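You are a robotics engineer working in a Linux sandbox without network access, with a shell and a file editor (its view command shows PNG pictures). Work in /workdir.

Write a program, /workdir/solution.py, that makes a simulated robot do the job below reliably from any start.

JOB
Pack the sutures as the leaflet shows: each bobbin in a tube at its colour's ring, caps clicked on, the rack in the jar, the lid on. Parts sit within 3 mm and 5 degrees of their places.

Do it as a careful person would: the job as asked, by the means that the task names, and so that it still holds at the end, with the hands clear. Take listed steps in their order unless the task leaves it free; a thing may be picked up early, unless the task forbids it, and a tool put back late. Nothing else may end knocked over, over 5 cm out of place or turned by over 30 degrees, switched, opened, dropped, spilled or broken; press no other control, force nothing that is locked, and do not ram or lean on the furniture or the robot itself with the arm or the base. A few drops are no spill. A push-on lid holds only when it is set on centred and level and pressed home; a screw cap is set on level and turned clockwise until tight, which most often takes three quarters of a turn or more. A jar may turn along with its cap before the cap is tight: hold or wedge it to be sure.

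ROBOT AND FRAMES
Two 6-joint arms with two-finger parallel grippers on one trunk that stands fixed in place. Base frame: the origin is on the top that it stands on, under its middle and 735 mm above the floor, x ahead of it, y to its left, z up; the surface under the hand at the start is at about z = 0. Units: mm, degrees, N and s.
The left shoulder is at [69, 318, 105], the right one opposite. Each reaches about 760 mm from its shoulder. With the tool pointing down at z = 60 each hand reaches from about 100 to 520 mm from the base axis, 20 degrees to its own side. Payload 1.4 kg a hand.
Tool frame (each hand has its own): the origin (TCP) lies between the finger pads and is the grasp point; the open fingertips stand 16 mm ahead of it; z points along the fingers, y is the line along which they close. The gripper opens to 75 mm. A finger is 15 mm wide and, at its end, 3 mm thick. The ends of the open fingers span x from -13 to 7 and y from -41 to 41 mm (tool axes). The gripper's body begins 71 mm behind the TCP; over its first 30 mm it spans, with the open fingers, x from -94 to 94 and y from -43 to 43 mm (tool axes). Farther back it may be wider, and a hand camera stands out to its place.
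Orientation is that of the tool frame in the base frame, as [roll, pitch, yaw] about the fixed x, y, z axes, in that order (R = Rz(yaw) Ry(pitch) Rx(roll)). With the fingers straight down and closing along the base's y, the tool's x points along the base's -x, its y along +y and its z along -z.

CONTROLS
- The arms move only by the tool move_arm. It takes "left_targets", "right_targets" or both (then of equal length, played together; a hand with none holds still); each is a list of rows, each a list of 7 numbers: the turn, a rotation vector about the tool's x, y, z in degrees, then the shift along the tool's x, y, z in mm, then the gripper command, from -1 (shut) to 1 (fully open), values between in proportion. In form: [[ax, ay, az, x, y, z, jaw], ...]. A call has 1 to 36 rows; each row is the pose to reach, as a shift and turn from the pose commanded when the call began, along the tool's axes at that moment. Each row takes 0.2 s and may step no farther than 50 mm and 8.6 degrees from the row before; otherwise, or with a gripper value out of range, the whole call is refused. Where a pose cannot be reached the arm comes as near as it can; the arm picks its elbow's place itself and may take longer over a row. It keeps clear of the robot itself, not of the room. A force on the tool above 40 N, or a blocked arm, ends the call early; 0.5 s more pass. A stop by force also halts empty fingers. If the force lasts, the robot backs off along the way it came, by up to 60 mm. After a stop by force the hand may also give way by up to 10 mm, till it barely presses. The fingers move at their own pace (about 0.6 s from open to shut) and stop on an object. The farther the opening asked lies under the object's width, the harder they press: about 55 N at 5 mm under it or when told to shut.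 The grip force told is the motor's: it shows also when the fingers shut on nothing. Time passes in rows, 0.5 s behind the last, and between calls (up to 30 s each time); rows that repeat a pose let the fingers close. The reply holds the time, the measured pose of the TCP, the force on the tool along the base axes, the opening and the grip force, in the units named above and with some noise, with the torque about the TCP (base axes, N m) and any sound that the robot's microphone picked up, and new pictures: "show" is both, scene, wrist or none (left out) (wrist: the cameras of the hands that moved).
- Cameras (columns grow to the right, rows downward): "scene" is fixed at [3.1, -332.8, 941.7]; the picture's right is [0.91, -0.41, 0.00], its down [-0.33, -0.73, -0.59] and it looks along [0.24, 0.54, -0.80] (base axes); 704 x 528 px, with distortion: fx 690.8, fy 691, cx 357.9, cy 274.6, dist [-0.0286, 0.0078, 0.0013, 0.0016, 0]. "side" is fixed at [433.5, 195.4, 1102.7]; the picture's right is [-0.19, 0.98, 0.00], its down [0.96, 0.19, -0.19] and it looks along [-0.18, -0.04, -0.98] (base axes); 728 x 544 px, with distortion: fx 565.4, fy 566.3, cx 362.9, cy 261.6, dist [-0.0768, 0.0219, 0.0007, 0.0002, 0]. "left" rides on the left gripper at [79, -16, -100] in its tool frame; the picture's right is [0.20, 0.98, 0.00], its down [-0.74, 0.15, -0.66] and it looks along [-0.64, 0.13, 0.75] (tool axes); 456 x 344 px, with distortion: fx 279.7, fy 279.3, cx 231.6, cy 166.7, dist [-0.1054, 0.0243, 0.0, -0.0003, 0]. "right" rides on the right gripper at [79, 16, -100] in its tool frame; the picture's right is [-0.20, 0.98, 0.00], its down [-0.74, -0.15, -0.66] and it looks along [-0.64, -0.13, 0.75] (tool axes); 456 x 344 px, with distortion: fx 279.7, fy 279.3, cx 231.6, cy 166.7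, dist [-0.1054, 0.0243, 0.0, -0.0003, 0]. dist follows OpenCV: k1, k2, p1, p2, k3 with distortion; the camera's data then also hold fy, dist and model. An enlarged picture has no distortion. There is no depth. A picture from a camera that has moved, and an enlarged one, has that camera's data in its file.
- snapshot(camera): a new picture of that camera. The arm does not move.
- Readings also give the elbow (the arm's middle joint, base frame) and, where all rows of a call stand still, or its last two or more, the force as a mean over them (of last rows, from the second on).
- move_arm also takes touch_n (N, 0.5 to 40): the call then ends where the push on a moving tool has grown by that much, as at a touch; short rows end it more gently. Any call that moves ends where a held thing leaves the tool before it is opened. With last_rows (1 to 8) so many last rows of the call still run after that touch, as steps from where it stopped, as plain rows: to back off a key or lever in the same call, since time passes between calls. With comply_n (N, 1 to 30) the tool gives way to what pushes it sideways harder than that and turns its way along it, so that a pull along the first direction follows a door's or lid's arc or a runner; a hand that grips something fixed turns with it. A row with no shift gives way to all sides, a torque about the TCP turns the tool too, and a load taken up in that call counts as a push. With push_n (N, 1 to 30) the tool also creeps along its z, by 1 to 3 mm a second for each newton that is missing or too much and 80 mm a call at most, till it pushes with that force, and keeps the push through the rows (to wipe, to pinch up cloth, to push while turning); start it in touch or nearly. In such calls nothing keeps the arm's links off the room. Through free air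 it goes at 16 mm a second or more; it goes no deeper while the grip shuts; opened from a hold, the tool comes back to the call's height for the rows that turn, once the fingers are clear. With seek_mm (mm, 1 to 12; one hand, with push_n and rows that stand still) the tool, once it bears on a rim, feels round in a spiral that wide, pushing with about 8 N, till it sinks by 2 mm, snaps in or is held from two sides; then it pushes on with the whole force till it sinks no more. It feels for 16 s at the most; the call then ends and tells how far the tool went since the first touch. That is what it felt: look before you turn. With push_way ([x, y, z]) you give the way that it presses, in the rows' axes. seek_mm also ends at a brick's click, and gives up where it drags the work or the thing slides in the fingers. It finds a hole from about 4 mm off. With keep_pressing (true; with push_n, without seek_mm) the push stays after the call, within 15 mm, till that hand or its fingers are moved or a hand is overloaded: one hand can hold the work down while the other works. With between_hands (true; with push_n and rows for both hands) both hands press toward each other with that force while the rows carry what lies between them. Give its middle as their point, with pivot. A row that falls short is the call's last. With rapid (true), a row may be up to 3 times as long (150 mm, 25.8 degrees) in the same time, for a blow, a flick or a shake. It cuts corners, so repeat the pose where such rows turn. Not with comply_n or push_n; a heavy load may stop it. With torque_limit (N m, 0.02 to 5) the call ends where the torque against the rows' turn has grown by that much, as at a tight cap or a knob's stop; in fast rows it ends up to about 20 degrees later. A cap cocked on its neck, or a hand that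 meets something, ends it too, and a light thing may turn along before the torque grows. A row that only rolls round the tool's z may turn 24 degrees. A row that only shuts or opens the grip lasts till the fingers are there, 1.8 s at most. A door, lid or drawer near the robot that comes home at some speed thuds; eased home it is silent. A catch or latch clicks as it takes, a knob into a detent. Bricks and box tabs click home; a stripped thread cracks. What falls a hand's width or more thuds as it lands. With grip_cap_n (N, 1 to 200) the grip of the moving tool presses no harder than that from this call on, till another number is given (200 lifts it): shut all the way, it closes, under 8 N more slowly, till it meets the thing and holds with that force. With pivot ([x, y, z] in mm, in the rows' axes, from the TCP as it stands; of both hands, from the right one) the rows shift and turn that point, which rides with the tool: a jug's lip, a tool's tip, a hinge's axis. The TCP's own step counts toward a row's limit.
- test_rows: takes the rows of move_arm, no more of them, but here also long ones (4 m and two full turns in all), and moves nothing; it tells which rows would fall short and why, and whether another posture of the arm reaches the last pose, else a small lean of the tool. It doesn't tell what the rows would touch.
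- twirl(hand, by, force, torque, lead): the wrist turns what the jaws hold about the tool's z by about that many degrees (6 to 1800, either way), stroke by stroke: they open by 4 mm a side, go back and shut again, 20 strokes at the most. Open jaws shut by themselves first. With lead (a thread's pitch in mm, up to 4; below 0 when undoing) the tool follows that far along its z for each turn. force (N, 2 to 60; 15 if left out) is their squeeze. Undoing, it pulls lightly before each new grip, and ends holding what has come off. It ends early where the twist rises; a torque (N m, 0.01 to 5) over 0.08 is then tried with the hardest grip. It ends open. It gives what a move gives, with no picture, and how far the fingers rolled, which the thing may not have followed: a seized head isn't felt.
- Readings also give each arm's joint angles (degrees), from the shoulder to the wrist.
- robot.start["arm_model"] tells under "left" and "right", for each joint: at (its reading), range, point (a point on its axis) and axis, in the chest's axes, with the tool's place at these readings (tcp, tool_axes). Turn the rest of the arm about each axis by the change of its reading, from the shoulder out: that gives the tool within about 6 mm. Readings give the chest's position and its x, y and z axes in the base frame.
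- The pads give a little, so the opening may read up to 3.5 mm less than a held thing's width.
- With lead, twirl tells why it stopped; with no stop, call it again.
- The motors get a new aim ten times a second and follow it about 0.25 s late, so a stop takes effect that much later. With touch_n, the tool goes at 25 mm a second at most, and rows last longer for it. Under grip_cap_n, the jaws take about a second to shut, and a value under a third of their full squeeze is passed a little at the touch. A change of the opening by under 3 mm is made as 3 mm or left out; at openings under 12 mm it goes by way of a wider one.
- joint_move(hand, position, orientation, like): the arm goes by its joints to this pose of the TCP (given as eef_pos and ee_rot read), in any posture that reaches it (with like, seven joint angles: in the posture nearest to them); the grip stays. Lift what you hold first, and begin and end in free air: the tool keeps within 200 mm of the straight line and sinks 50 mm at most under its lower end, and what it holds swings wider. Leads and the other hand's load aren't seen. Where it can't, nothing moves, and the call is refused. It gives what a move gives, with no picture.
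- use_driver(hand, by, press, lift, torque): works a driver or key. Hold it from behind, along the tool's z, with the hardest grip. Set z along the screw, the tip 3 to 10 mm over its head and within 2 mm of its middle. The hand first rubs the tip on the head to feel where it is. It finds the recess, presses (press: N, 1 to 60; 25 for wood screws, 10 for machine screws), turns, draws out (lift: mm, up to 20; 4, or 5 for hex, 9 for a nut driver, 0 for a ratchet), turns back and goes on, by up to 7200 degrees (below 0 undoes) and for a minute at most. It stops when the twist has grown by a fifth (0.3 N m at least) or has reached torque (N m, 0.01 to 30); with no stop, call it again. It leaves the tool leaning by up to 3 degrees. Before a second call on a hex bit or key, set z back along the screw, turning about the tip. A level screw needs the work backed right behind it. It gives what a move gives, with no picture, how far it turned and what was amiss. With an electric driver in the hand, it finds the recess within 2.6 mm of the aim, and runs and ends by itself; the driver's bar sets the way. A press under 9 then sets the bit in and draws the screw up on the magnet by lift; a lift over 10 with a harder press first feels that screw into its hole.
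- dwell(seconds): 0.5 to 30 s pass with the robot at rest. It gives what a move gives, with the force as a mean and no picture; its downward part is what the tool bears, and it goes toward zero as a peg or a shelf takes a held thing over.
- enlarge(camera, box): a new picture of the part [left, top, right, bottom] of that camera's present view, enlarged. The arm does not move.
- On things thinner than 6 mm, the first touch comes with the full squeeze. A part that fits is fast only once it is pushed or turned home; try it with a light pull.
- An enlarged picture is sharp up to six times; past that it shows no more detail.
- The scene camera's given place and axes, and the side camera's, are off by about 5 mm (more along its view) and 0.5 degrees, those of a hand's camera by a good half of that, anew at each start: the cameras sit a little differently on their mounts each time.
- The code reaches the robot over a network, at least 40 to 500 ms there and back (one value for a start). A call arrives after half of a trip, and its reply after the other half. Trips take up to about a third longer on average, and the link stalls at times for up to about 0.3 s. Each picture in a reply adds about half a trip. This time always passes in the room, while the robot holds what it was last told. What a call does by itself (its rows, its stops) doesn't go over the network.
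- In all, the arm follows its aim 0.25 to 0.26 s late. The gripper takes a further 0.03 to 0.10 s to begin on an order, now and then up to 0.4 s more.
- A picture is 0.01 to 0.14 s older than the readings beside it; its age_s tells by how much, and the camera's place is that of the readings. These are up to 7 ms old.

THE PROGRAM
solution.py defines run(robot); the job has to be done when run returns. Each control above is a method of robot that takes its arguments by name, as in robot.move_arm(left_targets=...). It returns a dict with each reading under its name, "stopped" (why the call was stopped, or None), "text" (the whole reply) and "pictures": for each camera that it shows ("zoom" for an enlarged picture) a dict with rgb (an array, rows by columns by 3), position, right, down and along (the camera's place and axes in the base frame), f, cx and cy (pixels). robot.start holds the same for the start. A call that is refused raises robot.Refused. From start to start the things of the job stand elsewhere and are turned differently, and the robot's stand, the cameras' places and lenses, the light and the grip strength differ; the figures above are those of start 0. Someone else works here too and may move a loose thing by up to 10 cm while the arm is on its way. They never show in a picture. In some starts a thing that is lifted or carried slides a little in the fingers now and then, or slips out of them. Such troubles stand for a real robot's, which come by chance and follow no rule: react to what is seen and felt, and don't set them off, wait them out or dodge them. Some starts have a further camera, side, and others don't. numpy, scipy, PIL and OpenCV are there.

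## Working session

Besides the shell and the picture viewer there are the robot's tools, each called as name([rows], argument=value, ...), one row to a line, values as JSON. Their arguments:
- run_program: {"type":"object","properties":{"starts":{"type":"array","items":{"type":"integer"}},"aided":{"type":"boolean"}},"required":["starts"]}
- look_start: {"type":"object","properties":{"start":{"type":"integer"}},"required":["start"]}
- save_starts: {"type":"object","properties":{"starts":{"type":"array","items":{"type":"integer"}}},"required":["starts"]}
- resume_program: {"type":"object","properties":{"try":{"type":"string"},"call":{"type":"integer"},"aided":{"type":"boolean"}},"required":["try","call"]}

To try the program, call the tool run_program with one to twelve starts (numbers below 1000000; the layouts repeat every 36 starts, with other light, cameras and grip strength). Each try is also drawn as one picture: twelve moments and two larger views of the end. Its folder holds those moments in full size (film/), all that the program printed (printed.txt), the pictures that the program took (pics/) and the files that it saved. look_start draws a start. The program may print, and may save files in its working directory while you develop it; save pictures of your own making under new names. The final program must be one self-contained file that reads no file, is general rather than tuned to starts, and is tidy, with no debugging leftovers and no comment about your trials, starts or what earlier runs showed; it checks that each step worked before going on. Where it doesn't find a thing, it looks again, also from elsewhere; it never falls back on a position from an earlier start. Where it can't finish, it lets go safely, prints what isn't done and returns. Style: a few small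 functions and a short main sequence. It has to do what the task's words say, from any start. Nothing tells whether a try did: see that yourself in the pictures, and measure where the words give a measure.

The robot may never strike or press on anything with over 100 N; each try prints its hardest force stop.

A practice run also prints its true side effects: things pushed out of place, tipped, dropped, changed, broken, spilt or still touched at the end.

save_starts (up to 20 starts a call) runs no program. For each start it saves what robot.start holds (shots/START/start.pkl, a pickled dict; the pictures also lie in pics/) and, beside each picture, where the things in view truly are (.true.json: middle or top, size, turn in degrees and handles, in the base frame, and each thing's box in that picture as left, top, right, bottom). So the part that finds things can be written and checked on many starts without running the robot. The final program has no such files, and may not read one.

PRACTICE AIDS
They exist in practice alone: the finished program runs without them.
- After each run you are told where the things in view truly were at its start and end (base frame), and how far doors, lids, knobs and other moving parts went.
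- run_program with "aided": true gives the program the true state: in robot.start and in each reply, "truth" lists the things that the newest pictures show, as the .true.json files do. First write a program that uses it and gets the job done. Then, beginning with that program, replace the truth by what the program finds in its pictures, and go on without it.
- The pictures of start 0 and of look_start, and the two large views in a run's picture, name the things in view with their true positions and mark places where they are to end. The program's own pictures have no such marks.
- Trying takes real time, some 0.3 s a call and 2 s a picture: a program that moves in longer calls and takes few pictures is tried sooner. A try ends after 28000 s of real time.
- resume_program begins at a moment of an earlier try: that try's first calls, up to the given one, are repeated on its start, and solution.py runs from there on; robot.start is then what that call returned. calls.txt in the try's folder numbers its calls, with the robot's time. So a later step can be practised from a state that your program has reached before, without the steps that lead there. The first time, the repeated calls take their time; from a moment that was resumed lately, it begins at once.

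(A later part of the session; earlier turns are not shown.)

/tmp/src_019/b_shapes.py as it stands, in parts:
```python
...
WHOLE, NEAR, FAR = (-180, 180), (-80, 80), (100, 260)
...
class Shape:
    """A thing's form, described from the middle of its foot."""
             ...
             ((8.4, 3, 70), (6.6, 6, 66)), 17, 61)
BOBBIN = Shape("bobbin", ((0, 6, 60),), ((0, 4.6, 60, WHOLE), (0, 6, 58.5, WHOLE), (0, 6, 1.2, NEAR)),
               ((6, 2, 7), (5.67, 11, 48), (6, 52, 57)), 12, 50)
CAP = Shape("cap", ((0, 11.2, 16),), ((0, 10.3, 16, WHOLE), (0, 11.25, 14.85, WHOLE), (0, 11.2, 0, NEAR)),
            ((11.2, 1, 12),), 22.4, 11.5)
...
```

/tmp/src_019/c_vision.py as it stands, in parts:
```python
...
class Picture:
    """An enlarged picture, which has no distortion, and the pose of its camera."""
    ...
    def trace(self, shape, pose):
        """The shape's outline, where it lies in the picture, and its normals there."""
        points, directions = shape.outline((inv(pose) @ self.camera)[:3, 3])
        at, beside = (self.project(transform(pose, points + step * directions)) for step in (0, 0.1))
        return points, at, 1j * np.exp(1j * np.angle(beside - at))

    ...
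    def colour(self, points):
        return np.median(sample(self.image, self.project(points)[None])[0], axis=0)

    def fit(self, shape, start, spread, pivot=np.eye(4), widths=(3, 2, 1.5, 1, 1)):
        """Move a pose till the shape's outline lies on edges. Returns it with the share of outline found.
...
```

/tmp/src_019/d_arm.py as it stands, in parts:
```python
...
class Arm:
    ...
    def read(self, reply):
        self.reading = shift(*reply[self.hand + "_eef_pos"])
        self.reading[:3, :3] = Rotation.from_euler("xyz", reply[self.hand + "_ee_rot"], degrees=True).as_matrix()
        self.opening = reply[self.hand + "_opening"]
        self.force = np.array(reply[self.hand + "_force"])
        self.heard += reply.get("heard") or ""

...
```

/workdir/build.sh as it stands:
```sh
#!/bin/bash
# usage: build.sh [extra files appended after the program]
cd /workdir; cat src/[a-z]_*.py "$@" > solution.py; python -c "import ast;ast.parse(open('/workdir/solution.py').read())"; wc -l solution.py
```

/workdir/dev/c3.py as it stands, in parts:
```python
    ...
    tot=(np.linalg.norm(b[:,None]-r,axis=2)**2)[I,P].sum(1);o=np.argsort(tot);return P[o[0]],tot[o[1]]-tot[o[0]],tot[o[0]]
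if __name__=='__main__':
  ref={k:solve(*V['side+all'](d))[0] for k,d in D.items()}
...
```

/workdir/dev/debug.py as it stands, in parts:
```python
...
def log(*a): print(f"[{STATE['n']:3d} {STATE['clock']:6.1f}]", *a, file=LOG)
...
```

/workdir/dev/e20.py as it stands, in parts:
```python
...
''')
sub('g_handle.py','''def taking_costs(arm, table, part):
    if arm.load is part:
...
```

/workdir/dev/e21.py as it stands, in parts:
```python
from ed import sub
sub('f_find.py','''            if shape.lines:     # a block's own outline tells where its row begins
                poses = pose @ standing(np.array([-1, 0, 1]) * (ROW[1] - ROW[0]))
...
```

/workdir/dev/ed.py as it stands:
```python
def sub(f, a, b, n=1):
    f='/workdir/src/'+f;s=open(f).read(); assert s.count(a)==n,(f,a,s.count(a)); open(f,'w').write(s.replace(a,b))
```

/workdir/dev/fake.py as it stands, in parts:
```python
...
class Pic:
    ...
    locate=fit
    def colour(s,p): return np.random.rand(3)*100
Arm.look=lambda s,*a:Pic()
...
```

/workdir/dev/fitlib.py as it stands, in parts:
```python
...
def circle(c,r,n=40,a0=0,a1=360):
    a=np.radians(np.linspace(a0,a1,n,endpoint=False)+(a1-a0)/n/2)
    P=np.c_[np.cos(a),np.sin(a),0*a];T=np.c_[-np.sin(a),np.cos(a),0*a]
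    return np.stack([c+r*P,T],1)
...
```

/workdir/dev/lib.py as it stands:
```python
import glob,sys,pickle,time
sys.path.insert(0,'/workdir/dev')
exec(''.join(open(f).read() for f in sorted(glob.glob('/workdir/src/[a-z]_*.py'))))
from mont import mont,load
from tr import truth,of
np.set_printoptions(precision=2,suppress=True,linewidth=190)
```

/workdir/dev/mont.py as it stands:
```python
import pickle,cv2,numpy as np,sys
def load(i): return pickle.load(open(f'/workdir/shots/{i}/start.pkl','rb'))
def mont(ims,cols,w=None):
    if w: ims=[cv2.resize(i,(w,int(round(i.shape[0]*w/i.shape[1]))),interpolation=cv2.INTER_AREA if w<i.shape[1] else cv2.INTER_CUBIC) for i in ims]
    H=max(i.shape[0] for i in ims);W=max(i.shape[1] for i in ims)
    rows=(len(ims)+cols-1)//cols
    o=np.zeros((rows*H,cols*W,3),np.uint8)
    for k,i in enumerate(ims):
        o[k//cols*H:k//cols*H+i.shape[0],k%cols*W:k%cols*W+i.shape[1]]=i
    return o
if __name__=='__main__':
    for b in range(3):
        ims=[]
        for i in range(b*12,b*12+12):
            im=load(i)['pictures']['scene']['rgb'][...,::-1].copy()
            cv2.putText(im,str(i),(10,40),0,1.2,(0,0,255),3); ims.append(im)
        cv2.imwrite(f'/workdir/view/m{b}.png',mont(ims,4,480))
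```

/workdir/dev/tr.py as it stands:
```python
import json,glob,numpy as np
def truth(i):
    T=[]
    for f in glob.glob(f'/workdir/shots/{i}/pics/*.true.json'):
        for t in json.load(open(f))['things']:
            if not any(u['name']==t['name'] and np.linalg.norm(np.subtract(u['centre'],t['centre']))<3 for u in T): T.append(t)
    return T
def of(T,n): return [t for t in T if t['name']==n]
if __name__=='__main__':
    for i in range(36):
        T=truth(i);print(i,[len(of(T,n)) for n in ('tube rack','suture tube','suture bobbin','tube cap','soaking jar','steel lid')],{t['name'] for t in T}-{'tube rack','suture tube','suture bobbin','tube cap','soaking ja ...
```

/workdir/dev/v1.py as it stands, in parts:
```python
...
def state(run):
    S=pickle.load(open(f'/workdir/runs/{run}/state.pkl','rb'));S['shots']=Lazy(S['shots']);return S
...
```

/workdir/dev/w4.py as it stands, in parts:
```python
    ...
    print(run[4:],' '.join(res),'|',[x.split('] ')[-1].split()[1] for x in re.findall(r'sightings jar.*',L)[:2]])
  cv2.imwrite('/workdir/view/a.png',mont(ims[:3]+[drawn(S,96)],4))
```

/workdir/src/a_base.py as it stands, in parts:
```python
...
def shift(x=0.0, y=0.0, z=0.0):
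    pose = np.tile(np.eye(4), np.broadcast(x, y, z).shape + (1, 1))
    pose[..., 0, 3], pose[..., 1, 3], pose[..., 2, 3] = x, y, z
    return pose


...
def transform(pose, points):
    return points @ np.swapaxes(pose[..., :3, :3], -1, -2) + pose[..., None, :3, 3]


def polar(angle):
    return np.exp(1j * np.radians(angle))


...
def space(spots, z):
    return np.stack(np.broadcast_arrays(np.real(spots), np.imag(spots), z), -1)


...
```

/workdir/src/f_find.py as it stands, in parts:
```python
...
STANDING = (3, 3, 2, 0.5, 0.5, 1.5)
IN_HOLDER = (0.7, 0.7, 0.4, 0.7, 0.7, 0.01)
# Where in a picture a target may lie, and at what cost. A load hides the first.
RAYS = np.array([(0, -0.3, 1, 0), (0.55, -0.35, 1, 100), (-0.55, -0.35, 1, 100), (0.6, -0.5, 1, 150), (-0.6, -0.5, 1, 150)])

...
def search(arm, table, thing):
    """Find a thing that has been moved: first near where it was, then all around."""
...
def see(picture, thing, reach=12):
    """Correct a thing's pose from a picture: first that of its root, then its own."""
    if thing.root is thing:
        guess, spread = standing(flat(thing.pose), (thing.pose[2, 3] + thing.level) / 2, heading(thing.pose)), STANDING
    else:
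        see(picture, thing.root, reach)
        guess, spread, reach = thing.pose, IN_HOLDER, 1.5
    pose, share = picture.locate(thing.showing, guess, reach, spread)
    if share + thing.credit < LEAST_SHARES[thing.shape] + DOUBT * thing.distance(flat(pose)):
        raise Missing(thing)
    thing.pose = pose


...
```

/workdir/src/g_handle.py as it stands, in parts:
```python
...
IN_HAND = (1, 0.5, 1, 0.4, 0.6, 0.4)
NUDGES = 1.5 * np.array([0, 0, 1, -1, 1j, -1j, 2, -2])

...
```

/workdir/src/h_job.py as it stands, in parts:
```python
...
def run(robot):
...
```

```bash
cd /workdir/dev && cat > b1.py <<'E'
# gathers in-hand bobbin pictures just before the first ENTER, with the true pose in the rack's estimated frame
from lib import *
import re,os
data=[]
for d in sorted(glob.glob('../runs/019_start*')+glob.glob('../runs/020_start*')):
    S=pickle.load(open(d+'/state.pkl','rb'));cur=None
    for l in open(d+'/log.txt'):
        m=re.search(r'MOVE \w+ (.*) to (\w+) cost .* az (\S+) (\S+) drop',l)
        if m: cur=dict(az=float(m[4])) if (m[1],m[2])==('bobbin','tube') else None
        m=re.search(r'fit (bobbin|rack) pic(\d+).*TRUTH-fit\[([^]]*)\]',l)
        if m and cur is not None: cur[m[1]]=(int(m[2]),np.array(m[3].split(),float))
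        if 'ENTER' in l and cur and 'rack' in cur:
            i,e=cur['bobbin'];f=[f for f in S['fits'] if f['id']==i][-1];sh=dict(S['shots'][i]);sh.pop('truth')
            data.append(dict(run=d[8:],id=i,shot=sh,fit=f,err=e-cur['rack'][1],az=cur['az']));cur=None
pickle.dump(data,open('/tmp/bob.pkl','wb'));print(len(data))
E
python b1.py; cat > b2.py <<'E'
from lib import *
data=pickle.load(open('/tmp/bob.pkl','rb'))
for x in data:
    x['pic']=Picture(dict(x['shot'],rgb=cv2.imdecode(x['shot']['rgb'],1)),x['fit']['camera'])
    x['true']=shift(*x['err'])@x['fit']['pose']
    c=x['pic'].colour(transform(x['fit']['pose'],space(2*polar(np.arange(0,360,30)),np.linspace(15,40,12))));x['c']=c
    r,g,b=c;x['name']='black' if np.ptp(c)<14 else 'blue' if b==c.max() else 'green' if g==c.max() and r<.9*g else 'yellow' if g>.9*r else 'red' if g-b<9 else 'brown'
def ev(shape,n=4):
    E=[]
    for x in data:
        p=x['true']
        for _ in range(n): p,s=x['pic'].fit(shape,p,IN_HAND,x['fit']['pivot'])
        e=(x['true']-p)[:3,3];c=complex(*e[:2])*polar(-x['az']);E.append([c.real,c.imag,e[2],s])
    return np.array(E)
if __name__=='__main__':
    names=np.array([x['name'] for x in data]);run=np.array([(complex(*x['err'][:2])*polar(-x['az'])).real for x in data])
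    E=ev(BOBBIN)
    for n in set(names): print(n,(names==n).sum(),'in run',run[names==n].mean().round(2),run[names==n].std().round(2),'refit from truth',E[names==n].mean(0),E[names==n].std(0))
    k=np.argsort(run)[[0,1,2,3,40,80]]
    ims=[]
    for j in k:
        x=data[j];im=cv2.resize(x['pic'].shot['rgb'][...,::-1],None,fx=1.4,fy=1.4,interpolation=cv2.INTER_CUBIC)
        for p,col in((x['fit']['pose'],(255,0,255)),):
            for a in x['pic'].trace(BOBBIN,p)[1]: cv2.circle(im,(int(((a.real+.5)*1.4-.5)*8),int(((a.imag+.5)*1.4-.5)*8)),7,col,-1,cv2.LINE_AA,3)
        cv2.putText(im,f"{x['run']} {run[j]:.1f}",(5,22),0,.8,(0,0,255),2);ims.append(im)
    cv2.imwrite('/workdir/view/a.png',mont(ims,3))
E
python b2.py
```

```text
140
green 23 in run -1.57 0.43 refit from truth [-1.49  0.04  1.31  0.77] [0.43 0.45 0.39 0.04]
red 24 in run -1.37 0.49 refit from truth [-1.39  0.03  1.13  0.76] [0.48 0.43 0.38 0.04]
yellow 21 in run -1.52 0.41 refit from truth [-1.55 -0.12  1.46  0.75] [0.32 0.48 0.38 0.04]
blue 23 in run -1.34 0.66 refit from truth [-1.32 -0.16  1.17  0.76] [0.63 0.44 0.45 0.04]
brown 24 in run -1.72 0.64 refit from truth [-1.65 -0.06  1.18  0.75] [0.63 0.55 0.36 0.03]
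black 25 in run -1.93 1.08 refit from truth [-1.35  0.03  1.26  0.73] [0.56 0.55 0.46 0.05]
```

View /workdir/view/a.png

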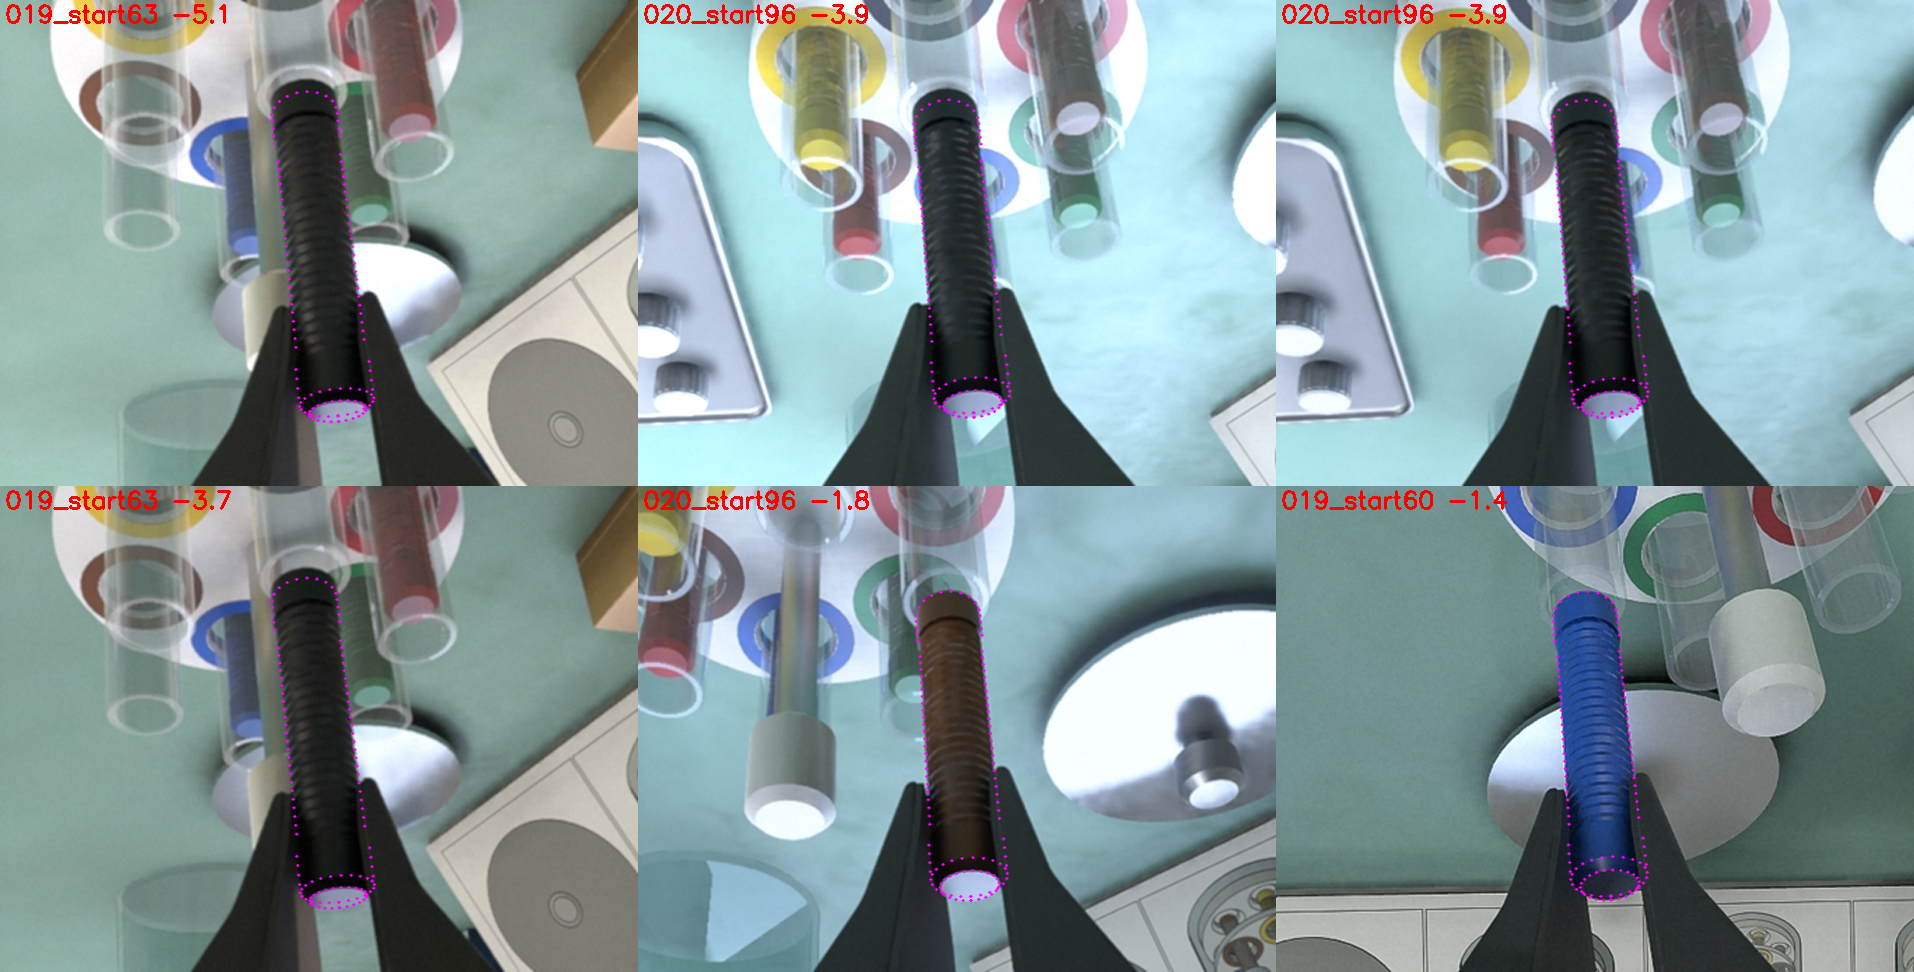

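```bash
cd /workdir/dev && sed -i 's/^if __name__/if __name__/' b2.py && cat > b3.py <<'E'
from b2 import *
def B(r=6,m=5.67,f=1.2,t=4.6,rf=None):
    return replace(BOBBIN,rings=((0,t,60,WHOLE),(0,r,58.5,WHOLE),(0,rf or r,f,NEAR)),walls=((r,2,7),(m,11,48),(r,52,57)))
for kw in (dict(),dict(m=5.58),dict(m=5.5),dict(r=5.9),dict(r=5.9,m=5.58),dict(f=1.8),dict(f=2.4),dict(t=4.45),dict(r=5.9,m=5.58,f=1.8),dict(r=5.9,m=5.58,f=2.2,t=4.5)):
    E=ev(B(**kw));print(kw,E.mean(0),E.std(0))
E
python b3.py
```

```text
{} [-1.45 -0.04  1.25  0.75] [0.54 0.49 0.42 0.04]
{'m': 5.58} [-1.2  -0.03  0.97  0.76] [0.53 0.47 0.39 0.04]
{'m': 5.5} [-0.98 -0.02  0.71  0.74] [0.53 0.46 0.39 0.04]
{'r': 5.9} [-1.21 -0.03  1.1   0.76] [0.54 0.47 0.39 0.04]
{'r': 5.9, 'm': 5.58} [-0.96 -0.02  0.82  0.77] [0.54 0.45 0.38 0.04]
{'f': 1.8} [-0.81 -0.02  1.13  0.74] [0.54 0.45 0.42 0.05]
{'f': 2.4} [-0.21  0.    1.    0.72] [0.6  0.43 0.43 0.05]
{'t': 4.45} [-1.29 -0.03  1.    0.74] [0.54 0.48 0.4  0.05]
{'r': 5.9, 'm': 5.58, 'f': 1.8} [-0.33 -0.01  0.71  0.77] [0.52 0.43 0.38 0.04]
{'r': 5.9, 'm': 5.58, 'f': 2.2, 't': 4.5} [0.21 0.01 0.46 0.76] [0.53 0.42 0.38 0.04]
```

```bash
cd /workdir/dev && cat > b4.py <<'E'
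from b2 import *
S=replace(BOBBIN,rings=((0,4.55,60,WHOLE),(0,5.9,58.5,WHOLE),(0,5.9,1.9,NEAR)),walls=((5.9,2,7),(5.58,11,48),(5.9,52,57)))
def go(x,p,widths,spread=IN_HAND,n=3):
    p,s=x['pic'].fit(S,p,spread,x['fit']['pivot'],widths)
    for _ in range(n): p,s=x['pic'].fit(S,p,IN_HAND,x['fit']['pivot'])
    e=(x['true']-p)[:3,3];c=complex(*e[:2])*polar(-x['az']);return [c.real,c.imag,e[2],s]
for name,start in (('run',lambda x:x['fit']['pose']),('true',lambda x:x['true']),
   ('far3',lambda x:shift(*space(3*polar(x['az']),-1.5))@x['true']),('near3',lambda x:shift(*space(-3*polar(x['az']),1.5))@x['true'])):
  for w,sp in (((3,2,1.5,1,1),IN_HAND),((6,4,3,2,1.5,1,1),IN_HAND),((6,4,3,2,1.5,1,1),(1,.5,1,.4,2,.4))):
    E=np.array([go(x,start(x),w,sp) for x in data]);print(name,w[0],sp[4],E.mean(0),E.std(0),np.sort(E[:,0])[[0,1,2,3,4,-2,-1]],'bad',(abs(E[:,0])>1.6).sum())
E
python b4.py
```

```text
run 3 0.6 [-0.49  0.01  0.94  0.77] [0.75 0.45 0.46 0.04] [-4.21 -3.84 -3.76 -2.31 -2.14  1.26  1.3 ] bad 7
run 6 0.6 [-0.49  0.01  0.93  0.77] [0.75 0.45 0.46 0.04] [-3.93 -3.88 -3.84 -2.3  -2.14  1.26  1.3 ] bad 7
run 6 2 [-0.61  0.02  1.04  0.77] [1.08 0.48 0.45 0.04] [-8.93 -6.79 -4.2  -2.42 -2.26  1.17  1.2 ] bad 7
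true 3 0.6 [-0.17  0.    0.6   0.77] [0.52 0.42 0.39 0.04] [-1.89 -1.7  -1.29 -1.26 -1.09  1.26  1.3 ] bad 2
true 6 0.6 [-0.17  0.    0.6   0.77] [0.52 0.42 0.38 0.04] [-1.89 -1.69 -1.27 -1.27 -1.11  1.26  1.32] bad 2
true 6 2 [-0.17  0.    0.61  0.77] [0.5  0.42 0.38 0.04] [-1.8  -1.63 -1.22 -1.19 -1.1   1.2   1.22] bad 2
far3 3 0.6 [-0.74 -0.03  1.01  0.76] [0.85 0.47 0.51 0.06] [-3.57 -3.48 -3.32 -3.22 -3.17  0.86  1.  ] bad 14
far3 6 0.6 [-0.62 -0.01  1.08  0.77] [0.69 0.45 0.4  0.05] [-3.32 -3.07 -2.81 -2.8  -2.66  0.85  0.99] bad 9
far3 6 2 [-1.73 -0.12  1.34  0.75] [1.93 0.61 0.44 0.05] [-7.16 -6.85 -6.67 -6.48 -6.35  0.2   0.55] bad 37
near3 3 0.6 [0.22 0.   0.1  0.75] [0.57 0.42 0.43 0.04] [-1.37 -1.28 -0.97 -0.77 -0.7   1.74  2.88] bad 3
near3 6 0.6 [0.19 0.01 0.12 0.76] [0.53 0.42 0.41 0.04] [-1.36 -1.34 -0.98 -0.76 -0.66  1.68  1.73] bad 3
near3 6 2 [ 0.35  0.   -0.06  0.75] [0.6  0.41 0.4  0.04] [-1.32 -1.27 -0.77 -0.73 -0.55  1.86  4.09] bad 3
```

```bash
cd /workdir/dev && cat > b5.py <<'E'
from lib import *
import re,os
data=[]
for d in sorted(glob.glob('../runs/019_start*')+glob.glob('../runs/020_start*')):
    S=pickle.load(open(d+'/state.pkl','rb'));cur=None
    for l in open(d+'/log.txt'):
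        m=re.search(r'MOVE \w+ (.*) to (\w+) cost .* az (\S+) (\S+) drop',l)
        if m: cur=dict(az=float(m[4]),first=int(l[1:4])) if (m[1],m[2])==('bobbin','tube') else None
        m=re.search(r'fit (bobbin|rack) pic(\d+).*TRUTH-fit\[([^]]*)\]',l)
        if m and cur is not None: cur[m[1]]=(int(m[2]),np.array(m[3].split(),float))
        if 'ENTER' in l and cur and 'rack' in cur:
            i,e=cur['bobbin'];F=[f for f in S['fits'] if f['name']=='bobbin' and cur['first']<f['id']<=i]
            for f in F: f['shot']={k:v for k,v in S['shots'][f['id']].items() if k!='truth'}
            data.append(dict(run=d[8:],fits=F,err=e-cur['rack'][1],az=cur['az']));cur=None
pickle.dump(data,open('/tmp/bobseq.pkl','wb'));print(len(data))
E
python b5.py; cat > b6.py <<'E'
from lib import *
data=pickle.load(open('/tmp/bobseq.pkl','rb'))
def B(extra=(),r=5.9,m=5.58,f=1.9,t=4.55):
    return replace(BOBBIN,rings=((0,t,60,WHOLE),(0,r,58.5,WHOLE),(0,r,f,NEAR))+extra,walls=((r,2,7),(m,11,48),(r,52,57)))
V={'old':(BOBBIN,None),'new':(B(),None),'new+8':(B(((0,5.9,8,NEAR),)),None),'new+9':(B(((0,5.9,9,NEAR),)),None),'new+10':(B(((0,5.9,10,NEAR),)),None),
   'new stiff':(B(),(.7,.7,.2,.3,.3,.01))}
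R={k:[] for k in V}
for x in data:
    F=x['fits'];P=[Picture(dict(f['shot'],rgb=cv2.imdecode(f['shot']['rgb'],1)),f['camera']) for f in F]
    true=shift(*x['err'])@F[-1]['pose']
    for k,(S,sp) in V.items():
        D=np.eye(4)
        for f,pic in zip(F,P):
            held=f['spread']==IN_HAND;start=f['start']@D
            p,s=pic.fit(replace(S,hidden=f['hidden']),start,f['spread'] if held or not sp else sp,inv(D)@f['pivot'] if held else f['pivot']);D=inv(f['pose'])@p
        e=(true-p)[:3,3];c=complex(*e[:2])*polar(-x['az']);R[k].append([c.real,c.imag,e[2],s])
for k,E in R.items(): E=np.array(E);print(f'{k:10}',E.mean(0),E.std(0),np.sort(E[:,0])[[0,1,2,3,4,5,-2,-1]],'bad',(abs(E[:,0])>1.6).sum())
E
python b6.py
```

```text
140
old        [-1.58 -0.03  1.32  0.75] [0.7  0.52 0.44 0.04] [-5.14 -3.92 -3.86 -3.71 -3.16 -2.87  0.12  0.34] bad 61
new        [-0.25  0.02  0.55  0.76] [0.78 0.45 0.42 0.04] [-4.06 -3.39 -2.81 -2.69 -2.45 -2.36  1.46  1.58] bad 8
new+8      [-0.32  0.02  0.58  0.77] [0.75 0.45 0.41 0.04] [-4.39 -4.16 -3.31 -1.93 -1.76 -1.37  1.26  1.43] bad 5
new+9      [-0.38  0.03  0.58  0.76] [0.81 0.45 0.43 0.04] [-4.06 -3.83 -3.78 -2.68 -2.37 -2.23  1.31  1.69] bad 10
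new+10     [-0.17  0.04  0.52  0.75] [0.88 0.44 0.44 0.04] [-4.61 -3.31 -3.2  -2.93 -2.47 -2.04  1.66  1.84] bad 10
new stiff  [-0.17  0.01  0.53  0.77] [0.64 0.44 0.4  0.04] [-3.74 -2.06 -1.89 -1.79 -1.71 -1.26  1.46  1.68] bad 6
```

```bash
cd /workdir/dev && python - <<'E'
s=open('b6.py').read()
a=s.index("V={");b=s.index("R={k")
s=s[:a]+"""E8=((0,5.9,8,NEAR),);E75=((0,5.9,7.5,NEAR),)
V={'8 stiff':(B(E8),(.7,.7,.2,.3,.3,.01)),'7.5 stiff':(B(E75),(.7,.7,.2,.3,.3,.01)),'8 stiffer':(B(E8),(.3,.3,.2,.2,.2,.01)),'stiffer':(B(),(.3,.3,.2,.2,.2,.01)),
'8 rigid':(B(E8),(.05,.05,.05,.05,.05,.01)),'8 lean':(B(E8),(.7,.7,.4,.3,.3,.01)),'7.5':(B(E75),None),'8 z':(B(E8),(.7,.7,.1,.7,.7,.01))}
"""+s[b:]
s+="""
E=np.array(R['8 stiff'])
for j in np.argsort(E[:,0])[:3]: print(data[j]['run'],[f['id'] for f in data[j]['fits']],E[j])
"""
open('b7.py','w').write(s)
E
python b7.py
```

```text
8 stiff    [-0.27  0.01  0.56  0.77] [0.67 0.44 0.4  0.04] [-4.36 -3.33 -1.87 -1.71 -1.35 -1.29  1.25  1.41] bad 4
7.5 stiff  [-0.58  0.    0.64  0.75] [0.68 0.45 0.4  0.04] [-5.23 -2.1  -2.03 -1.91 -1.79 -1.78  0.95  1.18] bad 7
8 stiffer  [-0.31  0.01  0.59  0.77] [0.67 0.44 0.41 0.04] [-4.49 -3.28 -1.86 -1.73 -1.35 -1.34  1.23  1.44] bad 4
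stiffer    [-0.23  0.02  0.56  0.77] [0.73 0.44 0.42 0.04] [-3.96 -3.37 -2.48 -2.39 -2.12 -1.8   1.36  1.6 ] bad 7
8 rigid    [-0.32  0.01  0.61  0.77] [0.68 0.45 0.42 0.04] [-4.52 -3.55 -1.84 -1.74 -1.49 -1.33  1.14  1.45] bad 4
8 lean     [-0.33  0.01  0.61  0.77] [0.69 0.44 0.41 0.04] [-4.37 -3.32 -2.4  -1.9  -1.75 -1.44  1.19  1.44] bad 5
7.5        [-0.68  0.02  0.66  0.75] [0.83 0.45 0.42 0.04] [-5.14 -4.02 -3.77 -3.29 -2.7  -2.15  0.93  1.17] bad 12
8 z        [-0.28  0.02  0.5   0.77] [0.77 0.45 0.42 0.04] [-4.38 -4.   -3.32 -2.37 -1.81 -1.72  1.37  1.48] bad 6
019_start63 [434, 436, 438, 440, 442, 444, 449] [-4.36  1.4   1.44  0.68]
020_start96 [468, 470, 472, 474, 476, 478, 482] [-3.33  0.87  2.03  0.67]
020_start102 [361, 363, 365, 367, 369, 371, 374] [-1.87 -0.26  0.85  0.74]
```

```bash
cd /workdir/dev && python - <<'E'
from ed import sub
sub('b_shapes.py','''BOBBIN = Shape("bobbin", ((0, 6, 60),), ((0, 4.6, 60, WHOLE), (0, 6, 58.5, WHOLE), (0, 6, 1.2, NEAR)),
               ((6, 2, 7), (5.67, 11, 48), (6, 52, 57)), 12, 50)''','''BOBBIN = Shape("bobbin", ((0, 6, 60),),
               ((0, 4.55, 60, WHOLE), (0, 5.9, 58.5, WHOLE), (0, 5.9, 8, NEAR), (0, 5.9, 1.9, NEAR)),
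               ((5.9, 2, 7), (5.58, 11, 48), (5.9, 52, 57)), 12, 50)''')
sub('f_find.py','''IN_HOLDER = (0.7, 0.7, 0.4, 0.7, 0.7, 0.01)
''','''IN_HOLDER = (0.7, 0.7, 0.4, 0.7, 0.7, 0.01)
SNUG = (0.7, 0.7, 0.2, 0.3, 0.3, 0.01)
''')
sub('f_find.py','thing.pose, IN_HOLDER, 1.5','thing.pose, SNUG if thing.shape is BOBBIN else IN_HOLDER, 1.5')
sub('g_handle.py','NUDGES = 1.5 * np.array([0, 0, 1, -1, 1j, -1j, 2, -2])','NUDGES = 1.5 * np.array([0, 0, 1, -1, 2, 1j, -1j, -2, 3])')
E
sed -n '/^\[14[3-9] /,/^\[17[5-9] /p' ../runs/020_start54/log.txt | cut -c1-175 | head -50; grep -n "to spot\|COSTS" ../runs/020_start102/log.txt | tail -6 | cut -c1-150
```

```text
[143  434.8]    l 19rows last[-42.72 258.05  85.74  -0.17] pos[424.  437.   90.1] F[ 0.7 -0.8  1.9] open 31.4 gf 0.0  
[144  434.8]  fit block of tubes pic144 share 0.79 at[427.6 465.5   1.8] lean[-0.3 -0.4] moved[-0.1  2.1  1.8 -0.4 -0.3  0.1] 
[144  434.8]  fit tube pic144 share 0.73 at[430.7 445.9   6.8] lean[-0.3 -0.7] moved[ 0.1  0.4  0.2 -0.  -0.3 -0. ] TRUTH-fit[-2.6 -1.4 -1.8] tilt 0
[145  436.0]    l  2rows last[ 4.12 -0.61  5.91 -0.17] pos[424.1 436.4  83.3] F[-0.3  0.   0.6] open 31.4 gf 0.1  
[146  436.0]  fit block of tubes pic146 share 0.76 at[427.6 465.2   1.7] lean[-0.5 -0.4] moved[ 0.1  0.5  0.8 -0.5 -0.3 -0.2] 
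[146  436.0]  fit tube pic146 share 0.75 at[430.4 445.5   6.9] lean[-0.4 -0.8] moved[ 0.1  0.3  0.2  0.  -0.2 -0. ] TRUTH-fit[-2.1 -1.  -1.9] tilt 0
[147  437.6]    l  4rows last[11.42  0.2  15.17 -0.17] pos[425.  435.4  64.2] F[0.7 0.9 0.6] open 31.4 gf 0.1  
[148  438.5]    l  2rows last[ 0.22  0.4  -0.09 -0.17] pos[424.1 436.1  63.9] F[-1.5  0.7  1.3] open 31.4 gf 0.0  
[149  438.5]  fit block of tubes pic149 share 0.74 at[427.3 466.2   1.5] lean[-0.5 -0.4] moved[ 0.1  0.1  0.6 -0.6 -0.3  0.1] 
[149  438.5]  fit tube pic149 share 0.76 at[429.7 446.2   6.8] lean[-1.  -0.8] moved[-0.2  0.4  0.1 -0.5  0.2  0. ] TRUTH-fit[-1.1 -1.7 -1.8] tilt 0
[150  439.7]    l  2rows last[ 0.98  1.02 -0.59 -0.17] pos[422.5 437.   63.1] F[1.5 0.6 2.3] open 31.4 gf 0.1  
[151  439.7]  fit block of tubes pic151 share 0.75 at[427.2 466.4   1.8] lean[-0.6 -0.4] moved[ 0.7  1.5  1.1 -0.7 -0.3 -0. ] 
[151  439.7]  fit tube pic151 share 0.74 at[429.4 446.2   7.1] lean[-1.5 -0.9] moved[-0.1  0.2  0.  -0.5  0.  -0. ] TRUTH-fit[-0.4 -1.7 -2.1] tilt 0
[152  441.1]    l  1rows last[ 0.  0.  0. -1.] pos[423.8 437.4  63.4] F[ 0.3  0.1 -0.1] open 16.0 gf 45.4 {'grip_cap_n': 45} 
[153  441.1]  fit block of tubes pic153 share 0.76 at[427.3 466.    1.6] lean[-0.6 -0.4] moved[ 0.   0.5  0.7 -0.6 -0.3  0.1] 
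[153  441.1]  fit tube pic153 share 0.64 at[429.8 445.4   7. ] lean[-1.5 -1. ] moved[ 0.   0.2  0.1  0.  -0.1 -0. ] TRUTH-fit[ 0.1 -0.8 -2. ] tilt 0
[154  443.4]    l  8rows last[-19.41  -0.88 -26.21  -1.  ] pos[423.9 436.9  94.9] F[ 0.8  0.6 -1.3] open 16.0 gf 45.5  
[155  443.4]  fit tube pic155 share 0.66 at[430.6 445.5  39. ] lean[-1.8 -1. ] moved[-0.7 -0.2  0.3 -0.  -0.4  0. ] TRUTH-fit[-0.5 -0.8 -3. ] tilt 0
[156  450.3]    l 31rows last[  -3.2  -147.84 -155.68   -1.  ] pos[364.2 277.5 226.3] F[-1.1 -0.2 -1. ] open 16.0 gf 45.0  
[157  452.5]    l  8rows last[ 52.15 -70.78  65.13  -1.  ] pos[307.5 269.  133.8] F[1.4 0.8 0.2] open 16.0 gf 44.9  
[158  452.5]  fit tube pic158 share 0.54 at[307.8 264.1  68.2] lean[-0.1  0.2] moved[-0.1 -0.1  0.6  0.1 -0.1 -0.1] TRUTH-fit[ 0.3 -0.2 -0.2] tilt 2
[158  452.5]  fit tube pic158 share 0.53 at[307.8 264.1  68.2] lean[-0.1  0.6] moved[-0.1 -0.1 -0.1  0.1  0.3 -0.1] TRUTH-fit[ 0.3 -0.4 -0.2] tilt 2
[159  452.5]  fit rack pic159 share 0.84 at[291.8 236.5   0.2] lean[-0.1  0. ] moved[-0.2  0.8  0.1 -0.  -0.1 -0. ] TRUTH-fit[-0.7  0.4 -0.2] tilt 0
[160  454.5]    l  5rows last[14.69  1.8  18.76 -1.  ] pos[306.7 268.8 110.1] F[0.8 0.1 0.5] open 16.0 gf 44.4  
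[161  454.5]  fit tube pic161 share 0.51 at[308.  263.7  44.1] lean[-0.1  0.1] moved[-0.   0.1  0.1 -0.   0.1  0. ] TRUTH-fit[-1.   0.2 -0.1] tilt 2
[161  454.5]  fit tube pic161 share 0.51 at[308.  263.7  44.2] lean[-0.2  0.2] moved[ 0.3  0.1  0.5 -0.   0.   0. ] TRUTH-fit[-0.9  0.2 -0.2] tilt 2
[162  454.5]  fit rack pic162 share 0.81 at[292.3 236.1  -0.1] lean[-0.2  0.1] moved[ 0.5 -0.5 -0.2 -0.1 -0.2 -0. ] TRUTH-fit[-1.1  0.8  0.1] tilt 0
[162  454.5] OFF 0.48 height 0.53
[163  457.2]    l  9rows last[ 5.11  1.15  7.27 -1.  ] pos[307.4 268.4 100.9] F[0.8 0.3 0.3] open 16.0 gf 44.4  
[163  457.2] ENTER -5.02 [0.8 0.3 0.3]
[164  460.7]    l 14rows last[19.07  2.51 24.84 -1.  ] pos[306.7 268.8  69.9] F[1.1 1.7 4.1] open 16.0 gf 44.7 {'touch_n': 10} 
[164  460.7] SINK 3.5 3.88 [1.1 1.7 4.1]
[165  462.0]    l  1rows last[-0.    0.    0.   -0.43] pos[306.5 268.4  69.2] F[-1.8  0.4  0.2] open 21.8 gf 0.0  
[166  464.0]    l  7rows last[-16.79  -2.5  -21.8   -0.43] pos[307.7 268.3  96.9] F[ 0.3  1.  -0.8] open 21.8 gf 0.0  
[167  464.0]  fit rack pic167 share 0.87 at[291.9 236.    0.1] lean[-0.1  0.1] moved[ 0.1 -0.1  0.1 -0.1 -0.1 -0.2] TRUTH-fit[-0.7  1.  -0.1] tilt 0
[167  464.0]  fit tube pic167 share 0.72 at[307.3 264.4   4.1] lean[ 0.2 -0.2] moved[ 0.1 -0.1  0.   0.2  0.2  0. ] TRUTH-fit[-0.5  0.7 -0.1] tilt 0
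[167  464.0] COSTS [0.37 0.65 0.68 1.06 1.11]
[167  464.0] MOVE left tube to ring cost 1.11 tilt 5 az 10 30 drop 0
[168  471.7]    l 33rows last[ 42.2  148.38 -61.07  -0.17] pos[441.9 362.6 104.5] F[-4.  -1.3 -1.9] open 31.0 gf 0.0  
[169  471.7]  fit block of tubes pic169 share 0.19 at[433.5 465.8  -0.5] lean[ 0.2 -0.1] moved[ 0.4 -1.5 -1.3  0.2 -0.1 -0.5] 
[169  471.7] RECOVER the block of tubes is not where it was
[170  476.0]    l 15rows last[ 43.04  83.94 -44.06  -0.17] pos[382.6 437.4 147.4] F[-0.8 -1.6 -1.4] open 31.0 gf 0.0  
[171  476.0]  fit block of tubes pic171 share 0.80 at[426.6 465.8   2.1] lean[-0.3 -0.4] moved[ 0.   0.7  1.3 -0.4 -0.4  0.3] 
[171  476.0] COSTS [0.37 0.65 0.68 1.07 1.12]
[171  476.0] MOVE left tube to ring cost 1.12 tilt 5 az 10 30 drop 0
[172  480.2]    l 16rows last[-25.32 -90.18  45.27  -0.17] pos[444.6 363.6 106.6] F[-6.  -1.1 -1.9] open 31.0 gf 0.0  
[173  480.2]  fit block of tubes pic173 share 0.85 at[429.5 464.9   3.3] lean[-0.3  0. ] moved[-0.3  0.7  2.3 -0.3  0.1 -0.2] 
[173  480.2]  fit tube pic173 share 0.78 at[446.6 366.4   8.4] lean[ 0.1 -0.2] moved[ 0.5 -0.  -0.   0.4 -0.3  0. ] TRUTH-fit[-2.6 -0.2 -3.4] tilt 0
[174  481.3]    l  2rows last[-1.86 -1.15  6.99 -0.17] pos[446.3 363.3 100.8] F[0.1 0.9 0.7] open 31.0 gf 0.1  
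[175  481.3]  fit block of tubes pic175 share 0.84 at[426.7 464.    1.3] lean[-0.1 -0.1] moved[ 0.2 -0.5 -0.4 -0.1 -0.1  0. ] 
894:[645 1025.5] COSTS [14]
895:[645 1025.5] MOVE right full rack to spot cost 0.01 tilt 20 az 30 30 drop 0
936:[670 1062.8] COSTS [14]
937:[670 1062.8] MOVE right jar to spot cost 0.38 tilt 40 az 20 20 drop 0
972:[693 1101.5] COSTS [0.3]
1082:[764 1208.6] COSTS [0.01]
```

```bash
cd /workdir && echo "CLEAR_LEAD = 4" > dev/extra.py && ./build.sh dev/debug.py dev/extra.py && cd dev && python - <<'E'
s=open('fake.py').read()
s=s.replace("def colour(s,p): return np.random.rand(3)*100","def colour(s,p): s.__class__.k=(getattr(s,'k',0)+1)%6;return np.array([[90,90,90],[200,80,80],[80,200,80],[80,80,200],[200,200,80],[130,100,70.]])[s.k]")
open('fake.py','w').write(s)
E
python fake.py 24 3 | cut -c1-200
```

```text
1548 solution.py
24  274 12 s ['right full rack to jar cost 1.8 tilt 45', 'the full rack does not sit right', 'right full rack to jar cost 5.18 tilt 35', 'right lid to jar cost 0.19 tilt 35'] [('load', 'full rack', np
3  271 15 s ['right full rack to jar cost 0.39 tilt 35', 'the full rack does not sit right', 'right full rack to jar cost 3.15 tilt 20', 'right lid to jar cost 0.04 tilt 25'] [('load', 'full rack', np
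```

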